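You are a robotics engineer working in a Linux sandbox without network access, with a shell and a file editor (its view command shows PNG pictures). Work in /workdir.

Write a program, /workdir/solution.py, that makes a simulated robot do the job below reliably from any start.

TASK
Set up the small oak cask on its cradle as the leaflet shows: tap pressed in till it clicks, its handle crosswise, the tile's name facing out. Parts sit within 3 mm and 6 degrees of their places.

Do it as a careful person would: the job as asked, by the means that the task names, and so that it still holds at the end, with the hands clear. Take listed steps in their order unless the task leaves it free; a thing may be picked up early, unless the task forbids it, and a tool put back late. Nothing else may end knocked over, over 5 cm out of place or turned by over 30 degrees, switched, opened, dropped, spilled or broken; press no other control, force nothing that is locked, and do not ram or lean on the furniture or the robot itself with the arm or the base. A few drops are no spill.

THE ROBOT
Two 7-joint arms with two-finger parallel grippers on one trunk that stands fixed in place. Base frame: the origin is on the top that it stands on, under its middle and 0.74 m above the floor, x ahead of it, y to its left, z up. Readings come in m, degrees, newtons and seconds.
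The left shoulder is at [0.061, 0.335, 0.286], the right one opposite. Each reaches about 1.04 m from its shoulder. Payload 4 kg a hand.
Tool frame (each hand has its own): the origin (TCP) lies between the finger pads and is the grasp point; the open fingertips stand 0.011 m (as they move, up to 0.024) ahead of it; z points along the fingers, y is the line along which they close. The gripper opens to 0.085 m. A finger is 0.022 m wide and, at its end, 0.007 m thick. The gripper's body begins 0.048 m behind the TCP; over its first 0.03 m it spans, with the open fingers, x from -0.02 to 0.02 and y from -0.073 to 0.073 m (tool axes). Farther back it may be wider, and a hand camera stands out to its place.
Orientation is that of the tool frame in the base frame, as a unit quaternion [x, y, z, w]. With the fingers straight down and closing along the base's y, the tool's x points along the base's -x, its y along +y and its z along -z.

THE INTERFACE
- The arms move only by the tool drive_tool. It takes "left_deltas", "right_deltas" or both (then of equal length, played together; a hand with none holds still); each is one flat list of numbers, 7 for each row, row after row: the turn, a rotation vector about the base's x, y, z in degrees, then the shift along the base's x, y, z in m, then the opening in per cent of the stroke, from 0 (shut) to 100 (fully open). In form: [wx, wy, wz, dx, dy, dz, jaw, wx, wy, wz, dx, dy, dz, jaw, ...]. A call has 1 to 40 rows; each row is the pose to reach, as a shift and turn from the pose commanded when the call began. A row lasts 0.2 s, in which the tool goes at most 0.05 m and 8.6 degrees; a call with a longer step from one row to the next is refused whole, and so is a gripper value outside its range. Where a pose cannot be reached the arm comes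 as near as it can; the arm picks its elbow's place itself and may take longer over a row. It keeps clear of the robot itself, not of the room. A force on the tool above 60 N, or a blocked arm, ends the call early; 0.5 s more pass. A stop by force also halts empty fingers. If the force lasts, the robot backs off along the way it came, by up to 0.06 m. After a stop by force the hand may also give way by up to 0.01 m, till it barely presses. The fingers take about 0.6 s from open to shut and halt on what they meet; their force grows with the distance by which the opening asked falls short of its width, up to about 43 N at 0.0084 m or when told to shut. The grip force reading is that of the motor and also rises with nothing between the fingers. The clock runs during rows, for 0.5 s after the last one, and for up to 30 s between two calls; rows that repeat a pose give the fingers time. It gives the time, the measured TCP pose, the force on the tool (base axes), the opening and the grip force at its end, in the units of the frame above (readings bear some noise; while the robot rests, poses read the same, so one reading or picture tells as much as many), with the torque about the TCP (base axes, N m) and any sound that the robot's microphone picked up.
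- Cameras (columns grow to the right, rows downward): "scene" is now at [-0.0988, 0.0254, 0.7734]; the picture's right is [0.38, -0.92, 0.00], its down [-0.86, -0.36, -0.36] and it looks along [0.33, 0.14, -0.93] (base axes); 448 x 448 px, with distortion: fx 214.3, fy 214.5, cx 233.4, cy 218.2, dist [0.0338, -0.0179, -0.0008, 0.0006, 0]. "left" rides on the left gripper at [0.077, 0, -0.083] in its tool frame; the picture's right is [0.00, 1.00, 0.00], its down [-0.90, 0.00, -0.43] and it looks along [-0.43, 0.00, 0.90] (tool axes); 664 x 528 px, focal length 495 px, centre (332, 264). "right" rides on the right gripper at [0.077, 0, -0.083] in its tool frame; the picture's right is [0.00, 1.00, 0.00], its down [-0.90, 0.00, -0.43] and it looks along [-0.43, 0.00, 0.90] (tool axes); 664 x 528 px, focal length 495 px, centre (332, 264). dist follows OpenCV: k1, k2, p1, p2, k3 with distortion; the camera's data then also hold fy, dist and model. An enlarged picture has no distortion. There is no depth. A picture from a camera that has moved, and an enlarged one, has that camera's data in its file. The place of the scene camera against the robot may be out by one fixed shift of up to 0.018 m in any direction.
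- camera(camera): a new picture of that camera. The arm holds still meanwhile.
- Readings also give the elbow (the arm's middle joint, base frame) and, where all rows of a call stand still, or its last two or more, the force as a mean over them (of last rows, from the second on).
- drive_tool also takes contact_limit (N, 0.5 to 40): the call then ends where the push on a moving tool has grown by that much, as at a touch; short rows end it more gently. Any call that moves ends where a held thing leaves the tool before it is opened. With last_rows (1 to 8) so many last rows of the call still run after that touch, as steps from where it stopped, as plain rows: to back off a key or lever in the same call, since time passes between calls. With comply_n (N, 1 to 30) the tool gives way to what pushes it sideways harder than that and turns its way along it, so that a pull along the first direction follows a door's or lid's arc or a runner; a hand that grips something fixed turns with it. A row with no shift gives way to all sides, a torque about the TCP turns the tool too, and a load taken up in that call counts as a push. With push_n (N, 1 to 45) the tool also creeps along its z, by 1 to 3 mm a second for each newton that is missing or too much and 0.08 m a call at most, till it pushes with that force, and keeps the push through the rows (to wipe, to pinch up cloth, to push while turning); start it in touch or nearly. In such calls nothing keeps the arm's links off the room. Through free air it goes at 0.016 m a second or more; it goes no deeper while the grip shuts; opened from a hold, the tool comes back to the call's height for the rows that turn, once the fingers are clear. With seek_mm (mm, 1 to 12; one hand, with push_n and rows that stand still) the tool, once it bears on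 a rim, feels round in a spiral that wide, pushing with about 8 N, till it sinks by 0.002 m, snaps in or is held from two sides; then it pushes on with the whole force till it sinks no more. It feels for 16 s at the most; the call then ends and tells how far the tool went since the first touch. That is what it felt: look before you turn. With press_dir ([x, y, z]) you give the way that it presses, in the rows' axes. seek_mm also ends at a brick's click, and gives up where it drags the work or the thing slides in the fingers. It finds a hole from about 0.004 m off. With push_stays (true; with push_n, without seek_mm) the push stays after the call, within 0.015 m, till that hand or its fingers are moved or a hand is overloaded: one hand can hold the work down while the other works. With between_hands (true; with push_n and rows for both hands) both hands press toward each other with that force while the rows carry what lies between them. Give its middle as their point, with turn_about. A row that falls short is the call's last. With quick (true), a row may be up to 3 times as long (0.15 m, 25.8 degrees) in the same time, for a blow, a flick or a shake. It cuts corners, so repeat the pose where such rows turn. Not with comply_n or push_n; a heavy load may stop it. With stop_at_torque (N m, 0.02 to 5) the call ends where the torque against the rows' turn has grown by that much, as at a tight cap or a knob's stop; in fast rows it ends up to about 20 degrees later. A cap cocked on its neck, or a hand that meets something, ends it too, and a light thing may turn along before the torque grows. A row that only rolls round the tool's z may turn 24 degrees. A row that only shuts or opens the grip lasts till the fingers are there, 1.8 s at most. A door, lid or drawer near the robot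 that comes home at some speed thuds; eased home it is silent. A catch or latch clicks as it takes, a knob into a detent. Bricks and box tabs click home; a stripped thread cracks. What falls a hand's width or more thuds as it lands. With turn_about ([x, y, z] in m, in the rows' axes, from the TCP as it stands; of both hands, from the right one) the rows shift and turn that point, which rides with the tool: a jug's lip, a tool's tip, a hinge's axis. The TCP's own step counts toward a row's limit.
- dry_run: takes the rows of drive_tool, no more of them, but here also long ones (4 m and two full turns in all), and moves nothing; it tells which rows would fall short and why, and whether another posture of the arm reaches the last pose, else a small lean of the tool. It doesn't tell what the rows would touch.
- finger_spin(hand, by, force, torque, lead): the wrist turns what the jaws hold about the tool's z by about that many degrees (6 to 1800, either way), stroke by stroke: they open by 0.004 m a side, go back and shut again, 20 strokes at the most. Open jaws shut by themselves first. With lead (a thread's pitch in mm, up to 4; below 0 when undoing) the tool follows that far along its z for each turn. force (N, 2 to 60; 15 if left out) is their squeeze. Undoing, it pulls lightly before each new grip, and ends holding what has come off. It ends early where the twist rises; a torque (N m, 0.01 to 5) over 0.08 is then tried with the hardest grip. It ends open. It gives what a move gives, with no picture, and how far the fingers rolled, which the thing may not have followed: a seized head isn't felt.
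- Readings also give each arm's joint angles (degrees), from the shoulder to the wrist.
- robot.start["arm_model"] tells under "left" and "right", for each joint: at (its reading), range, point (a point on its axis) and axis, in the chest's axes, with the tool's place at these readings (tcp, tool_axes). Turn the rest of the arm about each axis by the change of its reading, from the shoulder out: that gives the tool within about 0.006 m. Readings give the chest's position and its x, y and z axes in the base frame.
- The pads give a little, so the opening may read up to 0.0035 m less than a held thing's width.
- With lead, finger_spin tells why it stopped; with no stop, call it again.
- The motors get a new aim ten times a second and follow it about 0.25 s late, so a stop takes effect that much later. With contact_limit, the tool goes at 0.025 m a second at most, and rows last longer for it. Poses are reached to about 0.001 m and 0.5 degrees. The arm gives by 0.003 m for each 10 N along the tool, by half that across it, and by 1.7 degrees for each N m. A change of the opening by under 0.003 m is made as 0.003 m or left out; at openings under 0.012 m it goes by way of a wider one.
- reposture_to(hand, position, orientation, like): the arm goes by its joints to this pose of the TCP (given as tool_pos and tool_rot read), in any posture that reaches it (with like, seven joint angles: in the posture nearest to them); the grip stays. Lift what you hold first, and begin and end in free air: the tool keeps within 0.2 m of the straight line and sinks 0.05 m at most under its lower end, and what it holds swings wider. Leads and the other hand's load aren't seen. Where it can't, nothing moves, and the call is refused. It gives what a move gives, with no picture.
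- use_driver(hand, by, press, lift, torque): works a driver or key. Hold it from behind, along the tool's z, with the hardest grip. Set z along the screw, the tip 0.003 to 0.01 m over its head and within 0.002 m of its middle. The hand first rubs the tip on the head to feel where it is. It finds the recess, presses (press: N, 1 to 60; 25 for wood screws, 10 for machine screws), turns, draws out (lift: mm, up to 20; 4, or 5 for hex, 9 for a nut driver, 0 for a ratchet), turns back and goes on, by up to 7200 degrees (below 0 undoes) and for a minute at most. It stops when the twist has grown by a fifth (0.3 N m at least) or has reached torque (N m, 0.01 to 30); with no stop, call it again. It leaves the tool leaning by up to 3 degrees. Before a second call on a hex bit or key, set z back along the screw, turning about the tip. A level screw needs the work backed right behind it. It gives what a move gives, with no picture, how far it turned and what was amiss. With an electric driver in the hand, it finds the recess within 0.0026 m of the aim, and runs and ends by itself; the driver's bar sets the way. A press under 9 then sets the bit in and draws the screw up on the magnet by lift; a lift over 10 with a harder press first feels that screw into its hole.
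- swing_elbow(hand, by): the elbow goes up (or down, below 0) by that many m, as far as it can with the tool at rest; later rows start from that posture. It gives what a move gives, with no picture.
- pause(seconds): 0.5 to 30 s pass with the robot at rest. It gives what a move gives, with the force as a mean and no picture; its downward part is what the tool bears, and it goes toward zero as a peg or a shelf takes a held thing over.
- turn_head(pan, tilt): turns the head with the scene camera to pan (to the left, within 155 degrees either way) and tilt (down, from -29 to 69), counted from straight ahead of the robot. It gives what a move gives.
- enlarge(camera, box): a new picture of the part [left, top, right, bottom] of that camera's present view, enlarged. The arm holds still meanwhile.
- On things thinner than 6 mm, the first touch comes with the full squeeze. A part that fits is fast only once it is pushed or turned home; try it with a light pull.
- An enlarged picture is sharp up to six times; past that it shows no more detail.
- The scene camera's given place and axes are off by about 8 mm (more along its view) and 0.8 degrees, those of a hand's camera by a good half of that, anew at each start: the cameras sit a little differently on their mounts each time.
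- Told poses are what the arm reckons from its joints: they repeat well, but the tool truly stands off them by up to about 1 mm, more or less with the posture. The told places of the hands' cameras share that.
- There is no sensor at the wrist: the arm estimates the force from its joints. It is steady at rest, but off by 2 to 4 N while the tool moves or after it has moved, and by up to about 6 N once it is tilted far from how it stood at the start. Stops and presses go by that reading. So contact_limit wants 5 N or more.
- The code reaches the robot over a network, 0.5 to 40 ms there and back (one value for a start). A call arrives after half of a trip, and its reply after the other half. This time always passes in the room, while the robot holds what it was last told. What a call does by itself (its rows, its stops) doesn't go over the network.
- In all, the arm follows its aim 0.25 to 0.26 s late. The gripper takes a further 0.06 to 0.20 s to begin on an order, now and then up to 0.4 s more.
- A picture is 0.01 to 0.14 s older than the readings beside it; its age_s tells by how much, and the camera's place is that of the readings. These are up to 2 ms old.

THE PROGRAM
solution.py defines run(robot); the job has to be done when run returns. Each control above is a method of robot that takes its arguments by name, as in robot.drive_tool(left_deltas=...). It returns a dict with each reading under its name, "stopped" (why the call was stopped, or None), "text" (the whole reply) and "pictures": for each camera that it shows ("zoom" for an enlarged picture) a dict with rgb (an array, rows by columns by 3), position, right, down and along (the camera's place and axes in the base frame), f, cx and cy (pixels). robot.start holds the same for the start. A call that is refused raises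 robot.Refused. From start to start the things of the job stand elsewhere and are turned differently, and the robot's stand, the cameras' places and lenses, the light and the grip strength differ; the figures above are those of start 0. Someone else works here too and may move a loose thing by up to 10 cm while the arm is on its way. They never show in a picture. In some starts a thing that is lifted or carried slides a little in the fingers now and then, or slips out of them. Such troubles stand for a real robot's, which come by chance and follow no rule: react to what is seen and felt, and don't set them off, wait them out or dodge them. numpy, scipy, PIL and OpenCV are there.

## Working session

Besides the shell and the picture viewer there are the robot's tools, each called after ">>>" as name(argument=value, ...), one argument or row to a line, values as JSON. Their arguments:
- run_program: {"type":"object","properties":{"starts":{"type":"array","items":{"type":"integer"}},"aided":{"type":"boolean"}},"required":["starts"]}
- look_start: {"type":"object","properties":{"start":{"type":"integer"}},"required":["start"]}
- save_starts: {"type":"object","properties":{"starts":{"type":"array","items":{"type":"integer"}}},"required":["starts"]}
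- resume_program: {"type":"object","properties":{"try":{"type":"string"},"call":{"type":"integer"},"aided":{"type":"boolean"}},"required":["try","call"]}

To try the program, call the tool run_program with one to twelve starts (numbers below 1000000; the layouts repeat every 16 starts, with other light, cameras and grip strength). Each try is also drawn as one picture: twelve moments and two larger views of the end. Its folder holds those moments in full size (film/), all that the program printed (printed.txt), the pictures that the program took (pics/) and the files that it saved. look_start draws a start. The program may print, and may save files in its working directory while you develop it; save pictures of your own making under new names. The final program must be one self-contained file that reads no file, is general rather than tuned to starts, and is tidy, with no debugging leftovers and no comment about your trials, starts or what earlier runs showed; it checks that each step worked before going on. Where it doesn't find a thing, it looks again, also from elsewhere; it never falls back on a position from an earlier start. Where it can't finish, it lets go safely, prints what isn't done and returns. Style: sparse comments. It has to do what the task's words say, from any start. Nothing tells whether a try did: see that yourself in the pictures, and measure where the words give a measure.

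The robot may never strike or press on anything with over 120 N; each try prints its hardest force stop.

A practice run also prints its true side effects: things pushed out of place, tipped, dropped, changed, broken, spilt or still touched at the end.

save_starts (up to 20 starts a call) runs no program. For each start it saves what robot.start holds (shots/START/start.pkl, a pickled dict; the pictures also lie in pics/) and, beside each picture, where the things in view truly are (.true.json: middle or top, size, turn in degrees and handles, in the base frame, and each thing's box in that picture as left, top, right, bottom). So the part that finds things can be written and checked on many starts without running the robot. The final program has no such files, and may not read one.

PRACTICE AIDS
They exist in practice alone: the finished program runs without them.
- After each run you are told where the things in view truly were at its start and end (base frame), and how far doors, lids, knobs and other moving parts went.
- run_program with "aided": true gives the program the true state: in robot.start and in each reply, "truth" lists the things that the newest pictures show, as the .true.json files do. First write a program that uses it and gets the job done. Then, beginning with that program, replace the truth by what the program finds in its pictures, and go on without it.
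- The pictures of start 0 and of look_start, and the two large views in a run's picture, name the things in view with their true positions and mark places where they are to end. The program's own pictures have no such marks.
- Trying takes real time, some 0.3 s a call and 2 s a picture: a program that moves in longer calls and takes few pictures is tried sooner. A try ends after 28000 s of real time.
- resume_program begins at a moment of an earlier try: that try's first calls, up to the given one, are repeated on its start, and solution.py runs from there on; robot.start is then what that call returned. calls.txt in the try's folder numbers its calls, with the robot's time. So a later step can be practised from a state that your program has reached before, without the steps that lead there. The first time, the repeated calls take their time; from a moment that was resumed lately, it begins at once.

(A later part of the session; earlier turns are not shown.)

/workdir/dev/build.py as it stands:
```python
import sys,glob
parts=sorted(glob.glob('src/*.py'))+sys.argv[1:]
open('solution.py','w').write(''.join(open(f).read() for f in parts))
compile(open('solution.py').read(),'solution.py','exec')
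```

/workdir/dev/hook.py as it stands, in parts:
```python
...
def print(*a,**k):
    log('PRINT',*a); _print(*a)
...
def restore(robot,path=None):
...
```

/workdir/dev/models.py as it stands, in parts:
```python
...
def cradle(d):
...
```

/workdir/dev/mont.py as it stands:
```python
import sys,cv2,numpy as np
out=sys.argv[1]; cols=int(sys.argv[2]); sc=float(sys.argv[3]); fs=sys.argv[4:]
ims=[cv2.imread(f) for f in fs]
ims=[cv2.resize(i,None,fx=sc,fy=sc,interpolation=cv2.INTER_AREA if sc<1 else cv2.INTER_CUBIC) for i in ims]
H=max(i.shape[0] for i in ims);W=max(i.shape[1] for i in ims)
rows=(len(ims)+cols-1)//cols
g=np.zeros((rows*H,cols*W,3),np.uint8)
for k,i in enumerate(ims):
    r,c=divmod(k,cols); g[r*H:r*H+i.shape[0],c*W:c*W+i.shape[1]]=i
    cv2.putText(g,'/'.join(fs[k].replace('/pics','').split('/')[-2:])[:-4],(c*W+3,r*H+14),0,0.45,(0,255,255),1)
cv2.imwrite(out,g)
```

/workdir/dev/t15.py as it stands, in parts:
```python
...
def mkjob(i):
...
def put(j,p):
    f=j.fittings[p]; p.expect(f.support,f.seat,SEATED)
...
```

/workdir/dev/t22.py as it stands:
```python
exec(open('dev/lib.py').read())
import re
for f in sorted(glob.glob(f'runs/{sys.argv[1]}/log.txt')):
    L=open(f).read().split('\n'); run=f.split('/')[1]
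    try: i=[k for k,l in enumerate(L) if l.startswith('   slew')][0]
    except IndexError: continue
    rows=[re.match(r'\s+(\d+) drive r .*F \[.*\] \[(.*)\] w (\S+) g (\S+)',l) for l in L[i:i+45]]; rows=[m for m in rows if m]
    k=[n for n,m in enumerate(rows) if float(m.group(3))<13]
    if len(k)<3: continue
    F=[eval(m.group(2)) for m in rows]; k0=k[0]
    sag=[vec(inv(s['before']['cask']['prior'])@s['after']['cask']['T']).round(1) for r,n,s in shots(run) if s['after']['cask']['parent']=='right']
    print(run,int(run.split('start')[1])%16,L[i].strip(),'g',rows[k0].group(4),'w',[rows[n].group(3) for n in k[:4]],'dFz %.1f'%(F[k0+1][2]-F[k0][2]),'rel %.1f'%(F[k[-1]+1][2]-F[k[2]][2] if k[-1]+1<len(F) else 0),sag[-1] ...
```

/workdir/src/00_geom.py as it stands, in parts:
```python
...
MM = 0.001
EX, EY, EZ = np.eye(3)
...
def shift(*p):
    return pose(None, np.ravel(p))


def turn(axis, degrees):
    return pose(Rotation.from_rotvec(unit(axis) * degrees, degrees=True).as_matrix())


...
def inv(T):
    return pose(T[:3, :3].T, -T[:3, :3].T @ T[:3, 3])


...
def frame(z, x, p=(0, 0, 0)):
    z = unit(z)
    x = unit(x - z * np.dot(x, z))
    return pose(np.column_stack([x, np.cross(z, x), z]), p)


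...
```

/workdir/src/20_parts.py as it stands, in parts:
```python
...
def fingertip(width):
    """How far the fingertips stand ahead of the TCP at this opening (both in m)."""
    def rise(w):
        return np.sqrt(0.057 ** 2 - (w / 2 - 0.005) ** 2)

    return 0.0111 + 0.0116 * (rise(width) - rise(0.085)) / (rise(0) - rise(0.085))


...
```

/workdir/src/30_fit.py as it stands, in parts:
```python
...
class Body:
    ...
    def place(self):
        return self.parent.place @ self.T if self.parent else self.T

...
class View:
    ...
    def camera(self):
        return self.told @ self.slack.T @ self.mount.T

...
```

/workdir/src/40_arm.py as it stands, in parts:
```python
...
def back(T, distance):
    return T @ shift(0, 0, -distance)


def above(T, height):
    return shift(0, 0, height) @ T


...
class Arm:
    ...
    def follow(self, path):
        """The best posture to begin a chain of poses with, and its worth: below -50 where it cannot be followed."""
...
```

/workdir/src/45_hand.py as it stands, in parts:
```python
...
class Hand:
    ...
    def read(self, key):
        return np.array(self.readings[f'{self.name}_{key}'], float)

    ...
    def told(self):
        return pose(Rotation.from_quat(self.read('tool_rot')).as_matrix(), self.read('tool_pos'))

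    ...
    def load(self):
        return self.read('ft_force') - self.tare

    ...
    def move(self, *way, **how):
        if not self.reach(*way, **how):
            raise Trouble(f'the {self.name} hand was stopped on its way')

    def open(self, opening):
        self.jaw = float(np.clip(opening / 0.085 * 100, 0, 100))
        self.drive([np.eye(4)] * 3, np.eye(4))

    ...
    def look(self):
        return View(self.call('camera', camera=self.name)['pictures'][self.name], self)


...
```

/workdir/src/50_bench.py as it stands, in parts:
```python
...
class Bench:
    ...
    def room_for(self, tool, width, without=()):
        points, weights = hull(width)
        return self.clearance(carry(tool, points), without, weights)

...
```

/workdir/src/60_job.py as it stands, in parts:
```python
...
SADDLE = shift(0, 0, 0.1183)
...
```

```bash
cd /workdir && python3 dev/mont.py dev/m.png 3 0.8 runs/028_start57/v063.jpg runs/028_start57/v065.jpg runs/028_start57/v075.jpg runs/028_start57/v081.jpg runs/028_start57/v083.jpg runs/028_start57/v088.jpg; python3 dev/t22.py '02[5-8]*' 2>&1 | cut -c1-170
```

```text
025_start55 7 slew 30 g 52.4 w ['9.9', '9.9', '9.2', '9.2'] dFz -5.4 rel 4.4 [-0.4  0.  -0.2]
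026_start47 15 slew 55 g 43.1 w ['9.9', '9.9', '9.9', '9.9'] dFz -4.1 rel 6.7 [-0.  -0.1  0. ]
027_start56 8 slew 15 g 49.8 w ['9.9', '9.9', '9.9', '9.9'] dFz -5.7 rel 4.6 [-0.  -0.1  0.1]
028_start46 14 slew 50 g 46.7 w ['10.0', '10.0', '10.0', '10.0'] dFz -5.4 rel 6.7 [-0.  0.  0.]
028_start57 9 slew 30 g 50.2 w ['10.0', '8.8', '0.0'] dFz -5.8 rel 1.7 
028_start58 10 slew 30 g 51.6 w ['10.1', '9.6', '9.6', '9.6'] dFz -4.5 rel 5.2 [ 0.1 -0.2  0.1]
028_start59 11 slew 35 g 55.1 w ['9.9', '9.9', '9.9', '9.9'] dFz -4.9 rel 6.1 [ 0.  -0.2  0.1]
028_start60 12 slew 30 g 43.4 w ['10.0', '10.0', '10.0', '10.0'] dFz -4.7 rel 5.9 [-0. -0.  0.]
028_start61 13 slew 30 g 48.1 w ['10.0', '10.0', '10.0', '10.0'] dFz -5.2 rel 5.4 [ 0.   0.1 -0.1]
028_start62 14 slew 50 g 53.5 w ['9.9', '9.9', '9.9', '9.9'] dFz -6.3 rel 5.6 [-0.1 -0.   0.1]
028_start63 15 slew 55 g 43.9 w ['10.5', '10.1', '10.1', '10.1'] dFz -5.8 rel 3.6 [-0.  -0.1  0. ]
028_start65 1 slew 30 g 51.9 w ['10.1', '10.1', '10.1', '10.1'] dFz -5.5 rel 5.6 [ 0.1  0.1 -0. ]
028_start71 7 slew 30 g 42.8 w ['10.0', '10.0', '10.0', '10.0'] dFz -6.1 rel 4.7 [-0.1 -0.   0. ]
028_start72 8 slew 15 g 45.8 w ['10.1', '10.1', '10.1', '10.1'] dFz -6.8 rel 5.4 [ 0.  -0.1  0.1]
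```

View /workdir/dev/m.png

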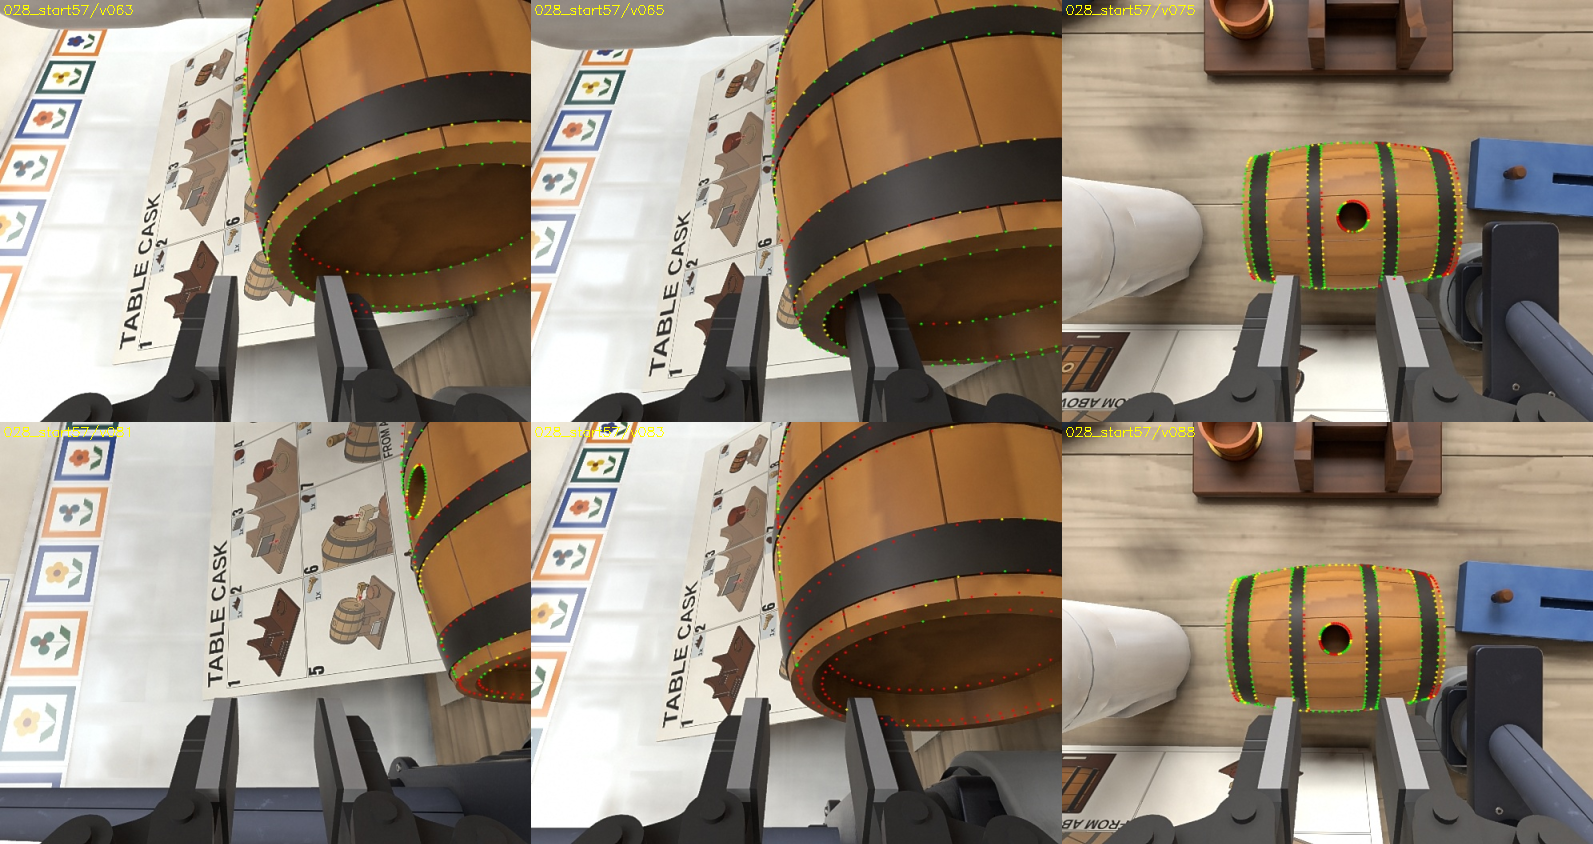

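```bash
cd /workdir && cat dev/t15.py; ls shots | tr '\n' ' '; cat dev/t20.py; python3 - <<'E'
import json,glob
for s in range(16):
    T={}
    for f in glob.glob(f'shots/{s}/pics/*.true.json'):
        d=json.load(open(f))
        for t in (d if isinstance(d,list) else d.get('things',[])): T[t['name']]=t
    print(s,[(k,[round(v*1000) for v in T[k]['centre'][:2]],round(T[k]['yaw'])) for k in T if k in('small oak cask','cask cradle') or 'chock' in k])
E
```

```text
exec(open('dev/lib.py').read())
def mkjob(i):
    class R: pass
    r=R(); r.start=pickle.load(open(f'shots/{i}/start.pkl','rb')); T={}
    for f in glob.glob(f'shots/{i}/pics/*.true.json'):
        for t in json.load(open(f))['things']: T[t['name']]=t
    if i==11: T['tile holder']=dict(centre=[.133,-.044,0],yaw=96)
    j=Job(r)
    for n in ('cradle','cask','cup','tile_holder','tap_holder'): getattr(j,n).T=truthpose(n,T[NAMES[n]])
    return j
def raw(j,T,w,p):
    P,W=hull(w); P=carry(T,P); return '%.0f/%.0f'%tuple(j.clearance(P[m],(p,))*1e3 for m in (W>1,W==1))
def put(j,p):
    f=j.fittings[p]; p.expect(f.support,f.seat,SEATED)
if __name__=='__main__':
  for i in map(int,sys.argv[1:]):
    j=mkjob(i); out=[]
    for p in (j.tile,j.cup,j.cask,j.tap,j.handle,j.bung,j.peg):
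        try:
            if p is j.cask:
                h,path=j.plan_cask(); out.append(f'cask {round(angle(h[:3,2],EY))} room {j.room_along(path[:3],0.024)*1e3:.0f} {j.room_along(path[2:4],0.024)*1e3:.0f} w {j.right.arm.follow(path)[1]:.0f}')
            else:
                f=j.fittings[p]; r=j.plan(f); h=f.grip.hold
                out.append(f"{p.name[-4:]} {yaw_of(r[1]):.0f}>{yaw_of(r[5]):.0f} L{angle(h[:3,2],-EZ):.0f} R{np.degrees(np.arcsin(h[2,1])):.0f} {raw(j,r[1],f.grip.opening,p)} {raw(j,r[5],f.grip.opening,p)} w{f.hand.arm.follow(r)[1]:.0f}".replace(' R0','').replace(' R-0','').replace(' L0',''))
        except Trouble as e: out.append('!!'+str(e))
        if p is j.cask: p.expect(j.cradle,SADDLE,SEATED)
        else: put(j,p)
    print(i,' | '.join(out))
0 1 10 11 12 13 14 15 2 3 4 5 6 7 8 9 exec(open('dev/lib.py').read())
import re
Rot=Rotation
exec(open('dev/kin.py').read())
st=pickle.load(open('shots/0/start.pkl','rb')); K={h[0]:Kin(st,h) for h in ('left','right')}
def seg(P): return np.vstack([np.linspace(P[a],P[b],8) for a,b in ((1,3),(3,5),(5,7))])
pole=np.linspace([-0.02,0,0.1],[-0.1,0.025,0.8],15)
for f in sorted(glob.glob(f'runs/{sys.argv[1]}/log.txt')):
    now={}; ey={'l':9,'r':-9}; dmin=(9,0); pm={'l':9,'r':9}
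    for l in open(f):
        m=re.match(r'\s+(\d+) (drive|repos) ([lr]) .* J \[([^]]*)\]',l)
        if not m: continue
        h=m.group(3); t,R,P,A=K[h].fk(np.array(m.group(4).split(),float)); P=np.vstack([P,t-0.1*R[:,2]]); now[h]=seg(P)
        ey[h]=min(ey[h],P[3,1]) if h=='l' else max(ey[h],P[3,1])
        pm[h]=min(pm[h],np.linalg.norm(now[h][:,None]-pole,axis=2).min())
        if len(now)==2: dmin=min(dmin,(np.linalg.norm(now['l'][:,None]-now['r'],axis=2).min(),int(m.group(1))))
    n=int(f.split('start')[1].split('/')[0])
    print(n,n%16,'elbow y l %.2f r %.2f'%(ey['l'],ey['r']),'arms %.3f at %d'%dmin,'pole %.2f %.2f'%(pm['l'],pm['r']))
0 [('cask cradle', [256, 152], 90), ('small oak cask', [86, 160], 174), ('cask chock', [86, 160], 84)]
1 [('cask cradle', [356, 202], 90), ('small oak cask', [159, 125], -167), ('cask chock', [159, 125], 103)]
2 [('cask cradle', [356, 202], 90), ('small oak cask', [132, 156], -147), ('cask chock', [132, 156], 123)]
3 [('cask cradle', [356, 202], 90), ('small oak cask', [164, 154], -173), ('cask chock', [164, 154], 97)]
4 [('cask cradle', [306, 202], 90), ('small oak cask', [94, 163], -166), ('cask chock', [94, 163], 104)]
5 [('cask cradle', [306, 152], 90), ('small oak cask', [111, 157], 177), ('cask chock', [111, 157], 87)]
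6 [('cask cradle', [306, 152], 90), ('small oak cask', [95, 150], -175), ('cask chock', [95, 150], 95)]
7 [('cask cradle', [256, 202], 90), ('small oak cask', [53, 160], -159)]
8 [('cask cradle', [256, 103], 90), ('small oak cask', [61, 172], -158), ('cask chock', [61, 172], 112)]
9 [('cask cradle', [306, 152], 90), ('small oak cask', [78, 157], -178), ('cask chock', [78, 157], 92)]
10 [('cask cradle', [306, 153], 90), ('small oak cask', [103, 151], -163), ('cask chock', [103, 151], 107)]
11 [('cask cradle', [306, 252], 90), ('small oak cask', [135, 167], 174), ('cask chock', [135, 167], 84)]
12 [('cask cradle', [306, 152], 90), ('small oak cask', [124, 184], 177), ('cask chock', [124, 184], 87)]
13 [('cask cradle', [306, 153], 90), ('small oak cask', [72, 163], -176)]
14 [('cask cradle', [306, 153], 90), ('small oak cask', [121, 162], 162), ('cask chock', [121, 162], 72)]
15 [('cask cradle', [306, 252], 90), ('small oak cask', [110, 170], 158)]
```

```bash
cd /workdir && cat > dev/t30.py <<'E'
import sys
args=sys.argv[1:]; sys.argv=sys.argv[:1]
exec(open('dev/t15.py').read().split("if __name__")[0])
def rim2(slew,end,depth=0,front=1,pitch=0):
    a=np.radians(slew)
    tip=np.array([-slew**2/270,end*(71.9+depth+6.3*np.sin(a)-4.7*np.cos(a)),49.3])*MM
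    ahead=np.array([-np.sin(a),-end*np.cos(a),0])
    return back(frame(ahead,-end*front*np.cross(ahead,EZ),tip),fingertip(0.01))
for i in map(int,args):
    j=mkjob(i); put(j,j.tile); put(j,j.cup)
    cask,seat=j.cask.place,j.cradle.T@SADDLE
    for hand,end in((j.left,1),(j.right,-1)):
        out=[]
        for slew in range(10,71,5):
            hold=rim2(slew,end); start,stop=cask@hold,seat@hold
            near=cask@shift(0,0.018*end,0)@hold
            r0=min(j.room_for(start,0.024,(j.cask,)),j.room_for(near,0.024,(j.cask,)))*1e3
            r1=j.room_for(stop,0.024,(j.cask,))*1e3
            w=hand.arm.follow([near,start,above(start,0.1),above(stop,0.05),stop])[1]
            out.append(f'{slew}:{r0:.0f}/{r1:.0f}/{w:.0f}' if r0>-5 and w>-50 else f'{slew}:'+('x' if r0<=-5 else '')+('k' if w<=-50 else ''))
        print(i,hand.name[0],' '.join(out))
j=mkjob(1)
print([ (s,round(j.room_for(j.cask.place@rim2(s,1),0.024,[p for p in j.parts if p is not j.cask]+[j.fixtures])*1e3,1)) for s in range(10,71,5)])
E
time python3 dev/t30.py 0 1 2 3 4 5 6 7 8 9 10 11 12 13 14 15
```

```text
0 l 10:x 15:x 20:x 25:x 30:x 35:-2/30/15 40:6/30/15 45:13/30/13 50:19/30/12 55:22/30/11 60:18/30/10 65:18/30/8 70:18/30/6
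0 r 10:xk 15:xk 20:k 25:k 30:k 35:k 40:8/30/-1 45:10/30/8 50:9/30/13 55:13/30/11 60:11/30/11 65:5/30/9 70:6/30/9
1 l 10:xk 15:xk 20:xk 25:xk 30:-1/30/3 35:7/30/5 40:14/30/5 45:18/30/2 50:18/30/-2 55:18/30/-5 60:18/30/-8 65:10/30/-12 70:k
1 r 10:7/30/3 15:14/30/13 20:20/30/14 25:25/30/14 30:30/30/14 35:30/30/14 40:30/30/13 45:30/30/11 50:21/30/11 55:18/30/9 60:18/30/7 65:18/30/4 70:16/30/-2
2 l 10:xk 15:xk 20:xk 25:xk 30:xk 35:xk 40:xk 45:xk 50:xk 55:xk 60:x 65:x 70:xk
2 r 10:18/30/14 15:18/30/14 20:18/30/14 25:18/30/14 30:18/30/11 35:13/30/11 40:5/30/9 45:6/30/9 50:4/30/7 55:5/30/3 60:-1/30/-2 65:-4/30/-7 70:-3/30/-12
3 l 10:x 15:-1/30/6 20:8/30/10 25:17/30/11 30:25/30/10 35:28/30/7 40:23/30/5 45:18/30/2 50:18/30/-2 55:18/30/-5 60:18/30/-8 65:18/30/-12 70:k
3 r 10:k 15:7/30/4 20:7/30/13 25:7/30/13 30:7/30/13 35:7/30/14 40:7/30/13 45:7/30/11 50:7/30/11 55:7/30/9 60:8/30/7 65:12/30/4 70:6/30/-2
4 l 10:xk 15:xk 20:xk 25:xk 30:x 35:x 40:x 45:x 50:x 55:x 60:x 65:x 70:x
4 r 10:k 15:23/30/1 20:28/30/11 25:30/30/13 30:20/30/13 35:18/30/14 40:18/30/14 45:18/30/14 50:18/30/11 55:15/30/11 60:6/30/9 65:5/30/7 70:5/30/5
5 l 10:x 15:x 20:x 25:-4/30/14 30:4/30/14 35:13/30/12 40:21/30/12 45:23/30/10 50:27/30/8 55:26/30/6 60:18/30/4 65:18/30/1 70:18/30/-2
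5 r 10:k 15:k 20:k 25:k 30:k 35:18/30/3 40:18/30/13 45:18/30/12 50:18/30/11 55:18/30/11 60:6/30/9 65:5/30/7 70:5/30/5
6 l 10:xk 15:xk 20:xk 25:x 30:x 35:x 40:x 45:x 50:x 55:2/30/6 60:9/30/4 65:15/30/1 70:18/30/-2
6 r 10:k 15:k 20:k 25:k 30:18/30/6 35:18/30/13 40:18/30/13 45:18/30/13 50:18/30/11 55:5/30/11 60:6/30/9 65:4/30/7 70:0/30/5
7 l 10:xk 15:xk 20:xk 25:xk 30:xk 35:xk 40:xk 45:xk 50:xk 55:xk 60:xk 65:xk 70:xk
7 r 10:k 15:8/30/5 20:10/30/13 25:10/30/13 30:10/30/14 35:9/30/14 40:13/30/14 45:18/30/14 50:10/30/14 55:5/30/12 60:5/30/11 65:6/30/10 70:6/30/9
8 l 10:x 15:x 20:xk 25:xk 30:xk 35:xk 40:xk 45:xk 50:xk 55:xk 60:xk 65:xk 70:xk
8 r 10:k 15:5/30/5 20:2/30/13 25:-1/30/13 30:-2/30/14 35:-2/30/14 40:1/30/14 45:-2/30/14 50:-5/30/13 55:-2/30/11 60:-2/30/11 65:-1/30/9 70:-5/30/8
9 l 10:xk 15:xk 20:xk 25:x 30:x 35:x 40:x 45:x 50:x 55:x 60:1/30/4 65:5/30/1 70:8/30/-2
9 r 10:k 15:k 20:k 25:k 30:k 35:8/30/5 40:11/30/13 45:17/30/12 50:18/30/11 55:7/30/11 60:-2/30/9 65:-4/30/7 70:-3/30/5
10 l 10:xk 15:xk 20:xk 25:xk 30:xk 35:xk 40:xk 45:x 50:x 55:x 60:x 65:x 70:x
10 r 10:18/30/-1 15:18/30/9 20:18/30/13 25:18/30/13 30:18/30/14 35:18/30/14 40:10/30/14 45:6/30/13 50:5/30/11 55:3/30/11 60:5/30/9 65:4/30/7 70:-3/30/5
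11 l 10:3/30/14 15:12/30/13 20:18/30/12 25:18/30/10 30:18/30/9 35:18/30/7 40:18/30/4 45:8/30/2 50:5/30/-1 55:-0/30/-2 60:-2/30/-4 65:-4/30/-7 70:k
11 r 10:k 15:k 20:k 25:k 30:k 35:14/30/5 40:18/30/13 45:22/30/13 50:26/30/11 55:30/30/11 60:30/30/9 65:30/30/7 70:27/30/4
12 l 10:x 15:1/30/15 20:9/30/15 25:18/30/15 30:21/30/14 35:21/30/12 40:23/30/12 45:27/30/10 50:30/30/8 55:30/30/6 60:30/30/4 65:30/30/1 70:25/30/-2
12 r 10:k 15:k 20:k 25:k 30:18/30/2 35:18/30/12 40:18/30/13 45:18/30/12 50:7/30/11 55:6/30/11 60:5/30/9 65:5/30/7 70:5/30/5
13 l 10:xk 15:xk 20:xk 25:x 30:x 35:x 40:x 45:x 50:x 55:x 60:x 65:x 70:-4/30/-2
13 r 10:k 15:k 20:k 25:k 30:13/30/-0 35:15/30/9 40:18/30/13 45:18/30/12 50:10/30/11 55:-4/30/11 60:-1/30/9 65:-3/30/7 70:-4/30/5
14 l 10:21/30/15 15:26/30/15 20:27/30/15 25:28/30/15 30:29/30/14 35:30/30/12 40:25/30/12 45:18/30/10 50:18/30/8 55:18/30/6 60:18/30/3 65:11/30/1 70:5/30/-2
14 r 10:xk 15:xk 20:xk 25:xk 30:k 35:k 40:k 45:k 50:7/30/1 55:15/30/8 60:18/30/8 65:18/30/6 70:10/30/4
15 l 10:18/30/15 15:18/30/13 20:18/30/12 25:13/30/10 30:8/30/9 35:5/30/7 40:-4/30/4 45:-3/30/2 50:x 55:-2/30/-2 60:x 65:-2/30/-7 70:k
15 r 10:xk 15:xk 20:xk 25:xk 30:xk 35:k 40:k 45:k 50:k 55:4/30/-0 60:5/30/7 65:7/30/7 70:8/30/4
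[(10, np.float64(8.8)), (15, np.float64(8.3)), (20, np.float64(7.8)), (25, np.float64(7.5)), (30, np.float64(7.2)), (35, np.float64(7.0)), (40, np.float64(6.9)), (45, np.float64(6.9)), (50, np.float64(6.9)), (55, np.float64(7.1)), (60, np.float64(3.9)), (65, np.float64(-0.4)), (70, np.float64(-1.8))]
real	0m3.090s
user	0m3.181s
sys	0m0.067s
```

```bash
cd /workdir && python3 dev/t22.py '0[12]*' 2>&1 | cut -c1-150 | sort -k2,2n -k1,1 | tr -d "'" ; cat runs/028_start57/printed.txt | tail -5
```

```text
022_start48 0 slew 40 g 54.6 w [9.9, 9.9, 9.9, 9.9] dFz -7.5 rel 6.1 [ 0.1 -0.3 -0.3]
022_start49 1 slew 10 g 59.5 w [10.1, 10.1, 10.1, 10.1] dFz -5.9 rel 5.3 [-1.3 -1.6  0.2]
028_start65 1 slew 30 g 51.9 w [10.1, 10.1, 10.1, 10.1] dFz -5.5 rel 5.6 [ 0.1  0.1 -0. ]
022_start50 2 slew 10 g 42.9 w [9.9, 9.9, 9.9, 9.9] dFz -4.7 rel 4.6 [-2.3 -1.4 -0.1]
021_start39 7 slew 15 g 44.8 w [10.0, 10.0, 10.0, 10.0] dFz -7.4 rel 0.0 [-0.2  0.8 -0. ]
022_start55 7 slew 15 g 51.3 w [9.9, 9.9, 9.2, 9.2] dFz -5.3 rel 5.0 [-4.6 -2.   0.5]
024_start39 7 slew 30 g 45.1 w [10.0, 10.0, 10.0, 10.0] dFz -5.9 rel 5.1 [-0.2 -0.  -0.1]
025_start55 7 slew 30 g 52.4 w [9.9, 9.9, 9.2, 9.2] dFz -5.4 rel 4.4 [-0.4  0.  -0.2]
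028_start71 7 slew 30 g 42.8 w [10.0, 10.0, 10.0, 10.0] dFz -6.1 rel 4.7 [-0.1 -0.   0. ]
027_start56 8 slew 15 g 49.8 w [9.9, 9.9, 9.9, 9.9] dFz -5.7 rel 4.6 [-0.  -0.1  0.1]
028_start72 8 slew 15 g 45.8 w [10.1, 10.1, 10.1, 10.1] dFz -6.8 rel 5.4 [ 0.  -0.1  0.1]
022_start41 9 slew 35 g 53.7 w [9.9, 9.9, 9.3] dFz -6.6 rel 0.0 [0. 0. 0.]
023_start41 9 slew 30 g 54.1 w [9.9, 9.9, 9.3, 0.0] dFz -2.6 rel 0.0 [-14.5  -5.8   4.9]
028_start57 9 slew 30 g 50.2 w [10.0, 8.8, 0.0] dFz -5.8 rel 1.7 
022_start42 10 slew 10 g 56.8 w [9.9, 9.6, 9.9, 9.9] dFz -7.4 rel 5.2 [-1.5 -1.1  0.3]
028_start58 10 slew 30 g 51.6 w [10.1, 9.6, 9.6, 9.6] dFz -4.5 rel 5.2 [ 0.1 -0.2  0.1]
022_start43 11 slew 30 g 47.9 w [10.0, 10.0, 10.0, 10.0] dFz -6.1 rel 5.7 [-0.2 -0.2 -0. ]
028_start59 11 slew 35 g 55.1 w [9.9, 9.9, 9.9, 9.9] dFz -4.9 rel 6.1 [ 0.  -0.2  0.1]
022_start44 12 slew 30 g 48.8 w [10.0, 10.0, 10.0, 10.0] dFz -7.1 rel 6.3 [-0.7 -0.3  0.1]
028_start60 12 slew 30 g 43.4 w [10.0, 10.0, 10.0, 10.0] dFz -4.7 rel 5.9 [-0. -0.  0.]
022_start45 13 slew 30 g 58.3 w [10.0, 10.0, 10.0, 10.0] dFz -3.8 rel 6.0 [ 0.  -0.1 -0.1]
028_start61 13 slew 30 g 48.1 w [10.0, 10.0, 10.0, 10.0] dFz -5.2 rel 5.4 [ 0.   0.1 -0.1]
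022_start46 14 slew 50 g 46.5 w [10.4, 10.0, 10.0, 10.0] dFz -7.0 rel 4.8 [-0.2  0.3 -0.1]
028_start46 14 slew 50 g 46.7 w [10.0, 10.0, 10.0, 10.0] dFz -5.4 rel 6.7 [-0.  0.  0.]
028_start62 14 slew 50 g 53.5 w [9.9, 9.9, 9.9, 9.9] dFz -6.3 rel 5.6 [-0.1 -0.   0.1]
026_start47 15 slew 55 g 43.1 w [9.9, 9.9, 9.9, 9.9] dFz -4.1 rel 6.7 [-0.  -0.1  0. ]
028_start63 15 slew 55 g 43.9 w [10.5, 10.1, 10.1, 10.1] dFz -5.8 rel 3.6 [-0.  -0.1  0. ]
Trying again: the right hand was stopped on its way.
Trying again: the cask is not where it was expected.
Trying again: the cask is not where it was expected.
Trying again: the cask is not where it was expected.
Gave up, since the cask is not where it was expected. Not done: the cask, the tap, the handle, centring the cask, the bung, the vent peg, the last check.
```

```bash
cd /workdir && sed -n 62,70p runs/028_start57/calls.txt | cut -c1-200; cp solution.py dev/solution_028.py; cat > solution.py <<'E'
import numpy as np
def run(robot):
    for i in range(22):
        r=robot.drive_tool(right_deltas=[0,0,0,0,0,0.00125,0, 0,0,0,0,0,0.0025,0, 0,0,0,0,0,0.0025,0])
        print(r['time'],np.round(np.array(r['right_tool_pos'])*1e3,1),r['right_ft_force'],r['right_torque'],r['right_grip_width'],r['right_finger_force'],r['stopped'])
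        if i in(8,14,20): robot.camera(camera='right'); robot.camera(camera='left')
        if r['stopped']: break
E
```

```text
62 132.5 s drive_tool
63 132.5 s camera
64 135.2 s drive_tool
65 135.2 s camera
66 136.7 s drive_tool
67 139.0 s drive_tool
68 140.1 s drive_tool
69 141.4 s drive_tool
70 143.5 s drive_tool
```

>>> resume_program(
  try="028_start57",
  call=66,
)

```text
start 57: the program ran to its end; ended at 161 s after 27 calls; force stops 0; side effects: wc cask is still touched; picture: runs/029_start57/film.png
truly, at the start (base frame, m): cask cradle middle [0.306, 0.153, 0.042], turned 90.0 degrees; name tile middle [0.113, -0.098, 0.034], turned 86.0 degrees; drip cup middle [0.36, -0.033, 0.015], turned 127.0 degrees; small oak cask middle [0.078, 0.158, 0.074], turned -178.0 degrees; tap handle middle [0.3, 0.492, 0.032], turned 115.0 degrees; vent peg middle [0.119, -0.024, 0.033], turned 86.0 degrees; wooden tap middle [0.334, 0.417, 0.028], turned -155.0 degrees; tap holder middle [0.308, 0.474, 0.012], turned 115.0 degrees; tile holder middle [0.115, -0.068, 0.012], turned 86.0 degrees; cask chock middle [0.078, 0.158, 0.02], turned 92.0 degrees
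truly, at the end (base frame, m): cask cradle middle [0.306, 0.153, 0.042], turned 90.0 degrees; name tile middle [0.372, 0.121, 0.034], turned 89.0 degrees; drip cup middle [0.285, 0.237, 0.027], turned 127.0 degrees; small oak cask middle [0.08, 0.135, 0.094], turned -175.0 degrees; tap handle middle [0.3, 0.492, 0.032], turned 115.0 degrees; cask bung middle [0.277, 0.542, 0.031], turned 115.0 degrees; vent peg middle [0.119, -0.024, 0.033], turned 86.0 degrees; wooden tap middle [0.334, 0.417, 0.028], turned -155.0 degrees; cask chock middle [0.078, 0.159, 0.02], turned 92.0 degrees; tile holder middle [0.115, -0.068, 0.012], turned 86.0 degrees; cask leaflet middle [-0.13, 0.306, 0.133], turned 90.0 degrees; tap holder middle [0.308, 0.474, 0.012], turned 115.0 degrees
137.8 [ 90.   67.5 125. ] [2.8, -1.4, -2.1] [-0.01, 0.15, -0.24] 0.01 51.2 None
138.9 [ 89.2  67.1 127.8] [3.4, -0.5, -2.4] [-0.2, 0.08, -0.06] 0.01 50.6 None
140.0 [ 88.9  67.3 130.1] [3.7, 0.2, -2.5] [-0.18, 0.09, 0.06] 0.01 50.6 None
141.1 [ 89.5  67.4 132.4] [3.0, -1.2, -3.6] [-0.05, 0.11, -0.27] 0.01 51.0 None
142.2 [ 89.3  67.5 135.3] [3.6, -2.1, -3.8] [-0.06, 0.15, -0.19] 0.01 51.1 None
143.3 [ 89.   67.5 138. ] [2.6, -2.8, -1.3] [-0.31, -0.01, -0.33] 0.01 51.1 None
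144.4 [ 89.2  67.5 140.2] [2.4, -0.4, -2.7] [-0.28, -0.02, -0.29] 0.01 50.9 None
145.5 [ 89.4  67.  142.4] [3.4, -1.2, -2.4] [-0.54, -0.15, -0.22] 0.01 50.6 None
146.6 [ 89.1  66.7 145.7] [2.7, -2.0, -2.3] [-0.03, 0.07, -0.22] 0.008 50.7 None
147.7 [ 89.   66.5 147.8] [3.3, -0.9, -3.5] [-0.26, -0.03, -0.25] 0.008 50.3 None
148.8 [ 89.   66.7 149.6] [3.1, -1.1, -3.1] [-0.4, -0.1, -0.19] 0.008 50.5 None
149.9 [ 89.3  66.8 152.6] [3.8, -1.6, -3.9] [-0.33, -0.03, -0.13] 0.008 50.7 None
151.1 [ 89.2  66.8 154.7] [3.8, -0.6, -4.9] [-0.22, 0.02, -0.04] 0.0084 50.6 None
152.2 [ 89.2  66.5 158.4] [5.1, -2.7, -0.1] [-0.05, -0.08, 0.04] 0.0076 48.2 None
153.3 [ 89.2  67.3 159.6] [2.7, -1.4, -1.9] [-0.42, -0.17, -0.36] 0.0076 51.1 None
154.4 [ 89.1  67.2 162.4] [0.9, -0.1, -2.6] [-0.48, -0.17, -0.35] 0.0076 50.9 None
155.5 [ 89.   67.2 165.5] [3.4, -3.8, -2.6] [-0.54, -0.14, -0.25] 0.0076 50.9 None
156.6 [ 89.1  67.1 167.5] [2.7, -2.6, -1.3] [-0.63, -0.19, -0.32] 0.0076 50.6 None
157.7 [ 89.   67.  170.2] [3.0, -2.4, -5.1] [-0.12, 0.04, -0.23] 0.0072 51.0 None
158.8 [ 89.   66.8 172.6] [4.6, -0.5, -3.1] [-0.29, -0.06, 0.07] 0.0072 50.4 None
160.5 [ 89.3  65.7 176.8] [2.6, -3.1, 0.9] [-0.1, 0.06, -0.36] 0.0 40.0 stopped in row 3 (right hand): the held thing left the tool; the commanded pose is now the measured one
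```

```bash
cd /workdir && python3 - <<'E'
import json,glob
for f in glob.glob('shots/9/pics/*.true.json'):
    for t in json.load(open(f))['things']:
        if 'chock' in t['name'] or 'oak' in t['name']: print(t)
E
python3 dev/mont.py dev/m.png 3 0.8 runs/029_start57/pics/*.png; ls runs/029_start57/pics
```

```text
{'name': 'small oak cask', 'centre': [0.078, 0.157, 0.074], 'size': [0.124, 0.124, 0.16], 'yaw': -178.0, 'tilt': 90, 'foot_top_z': [0.012, 0.136], 'box': [196, 219, 249, 264]}
{'name': 'cask chock', 'centre': [0.078, 0.157, 0.02], 'size': [0.14, 0.112, 0.039], 'yaw': 92.0, 'tilt': 0, 'foot_top_z': [0.0, 0.039], 'box': [201, 250, 235, 267]}
{'name': 'small oak cask', 'centre': [0.078, 0.157, 0.074], 'size': [0.124, 0.124, 0.16], 'yaw': -178.0, 'tilt': 90, 'foot_top_z': [0.012, 0.136]}
{'name': 'cask chock', 'centre': [0.078, 0.157, 0.02], 'size': [0.14, 0.112, 0.039], 'yaw': 92.0, 'tilt': 0, 'foot_top_z': [0.0, 0.039]}
{'name': 'small oak cask', 'centre': [0.078, 0.157, 0.074], 'size': [0.124, 0.124, 0.16], 'yaw': -178.0, 'tilt': 90, 'foot_top_z': [0.012, 0.136]}
{'name': 'cask chock', 'centre': [0.078, 0.157, 0.02], 'size': [0.14, 0.112, 0.039], 'yaw': 92.0, 'tilt': 0, 'foot_top_z': [0.0, 0.039]}
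096_right.json
096_right.png
097_left.json
097_left.png
105_right.json
105_right.png
106_left.json
106_left.png
114_right.json
114_right.png
115_left.json
115_left.png
```

View /workdir/dev/m.png

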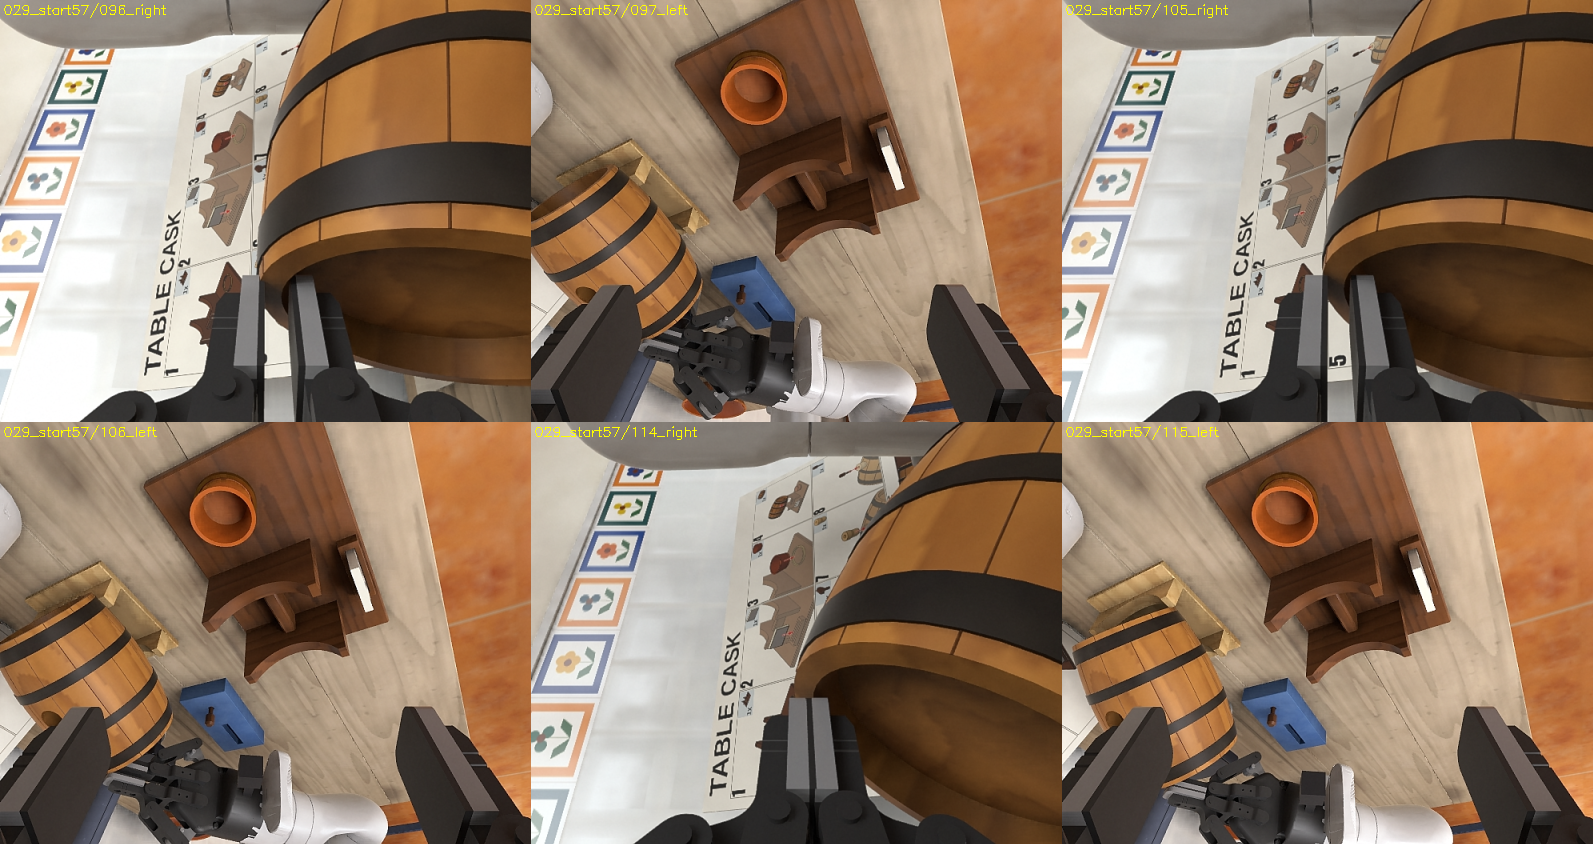

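```bash
cd /workdir && cat > dev/e30.py <<'E'

def run(robot):
    j=restore(robot,'/workdir/runs/028_start57/c055.pkl')
    s=pickle.load(open('/workdir/runs/028_start57/s065.pkl','rb'))
    h=j.right; h.jaw=0; h.bias=np.eye(4); j.readings['right_aim']=h.read('tool_pos')
    C=s['after']['cask']['T']; hold=inv(C)@h.place
    P=shift(0,0.045,-0.059)
    def at(t): return C@shift(0,-0.0007*t,0)@P@turn(EX,-t)@inv(P)@hold
    def say(): print(np.round(h.told[:3,3]*1e3,1),h.read('ft_force'),h.width)
    try:
        for t in range(4,25,4):
            h.move(at(t),step=0.004,swing=1.5); say()
        j.left.look()
        for k in range(10):
            h.move(above(h.place,0.006),step=0.003); say()
        j.left.look(); h.look()
    except Trouble as e: print(e)
E
python3 dev/build.py dev/hook.py dev/e30.py
```

```text
(no output)
```

>>> resume_program(
  try="028_start57",
  call=66,
)

```text
start 57: the program ran to its end; ended at 163 s after 19 calls; force stops 0; side effects: wc cask is still touched; picture: runs/030_start57/film.png
truly, at the start (base frame, m): cask cradle middle [0.306, 0.153, 0.042], turned 90.0 degrees; name tile middle [0.113, -0.098, 0.034], turned 86.0 degrees; drip cup middle [0.36, -0.033, 0.015], turned 127.0 degrees; small oak cask middle [0.078, 0.158, 0.074], turned -178.0 degrees; tap handle middle [0.3, 0.492, 0.032], turned 115.0 degrees; vent peg middle [0.119, -0.024, 0.033], turned 86.0 degrees; wooden tap middle [0.334, 0.417, 0.028], turned -155.0 degrees; tap holder middle [0.308, 0.474, 0.012], turned 115.0 degrees; tile holder middle [0.115, -0.068, 0.012], turned 86.0 degrees; cask chock middle [0.078, 0.158, 0.02], turned 92.0 degrees
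truly, at the end (base frame, m): cask cradle middle [0.306, 0.153, 0.042], turned 90.0 degrees; name tile middle [0.372, 0.121, 0.034], turned 89.0 degrees; drip cup middle [0.285, 0.237, 0.027], turned 127.0 degrees; small oak cask middle [0.077, 0.158, 0.139], turned -178.0 degrees; tap handle middle [0.3, 0.492, 0.032], turned 115.0 degrees; cask bung middle [0.277, 0.542, 0.031], turned 115.0 degrees; vent peg middle [0.119, -0.024, 0.033], turned 86.0 degrees; wooden tap middle [0.334, 0.417, 0.028], turned -155.0 degrees; cask chock middle [0.078, 0.152, 0.02], turned 92.0 degrees; tile holder middle [0.115, -0.068, 0.012], turned 86.0 degrees; cask leaflet middle [-0.13, 0.306, 0.133], turned 90.0 degrees; tap holder middle [0.308, 0.474, 0.012], turned 115.0 degrees
[ 89.4  71.9 132.4] [ 3.9 -1.  -0.2] 0.01
[ 89.1  77.9 141.2] [ 4.1 -0.8  0.2] 0.01
[ 88.7  84.3 148.9] [ 3.  -0.7  0.5] 0.01
[ 89.4  90.6 156.6] [ 3.  -1.8 -0.2] 0.01
[ 88.6  98.6 163. ] [ 3.  -2.  -0.7] 0.01
[ 87.5 106.1 170. ] [ 3.1 -1.6 -0.3] 0.01
[ 87.4 106.5 175.2] [ 2.9 -0.1 -2.6] 0.01
[ 86.8 106.4 180.9] [ 3.3 -2.2 -1.2] 0.01
[ 86.6 106.8 186.2] [ 2.5  1.1 -3.4] 0.01
[ 86.9 106.4 192.1] [ 1.6 -2.5 -2.9] 0.0096
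[ 86.2 106.5 198.5] [ 1.4 -1.9 -4.1] 0.0096
[ 86.5 106.1 204.7] [ 3.  -2.9 -3.8] 0.0096
[ 85.7 106.6 210.6] [ 2.1 -1.7 -4.7] 0.0096
[ 86.1 106.4 216.2] [ 3.5 -1.5 -3.1] 0.0096
[ 85.5 106.3 222.5] [ 3.2 -0.5 -3.6] 0.0096
[ 85.7 106.1 228.3] [ 1.3 -3.1 -4.5] 0.0096
```

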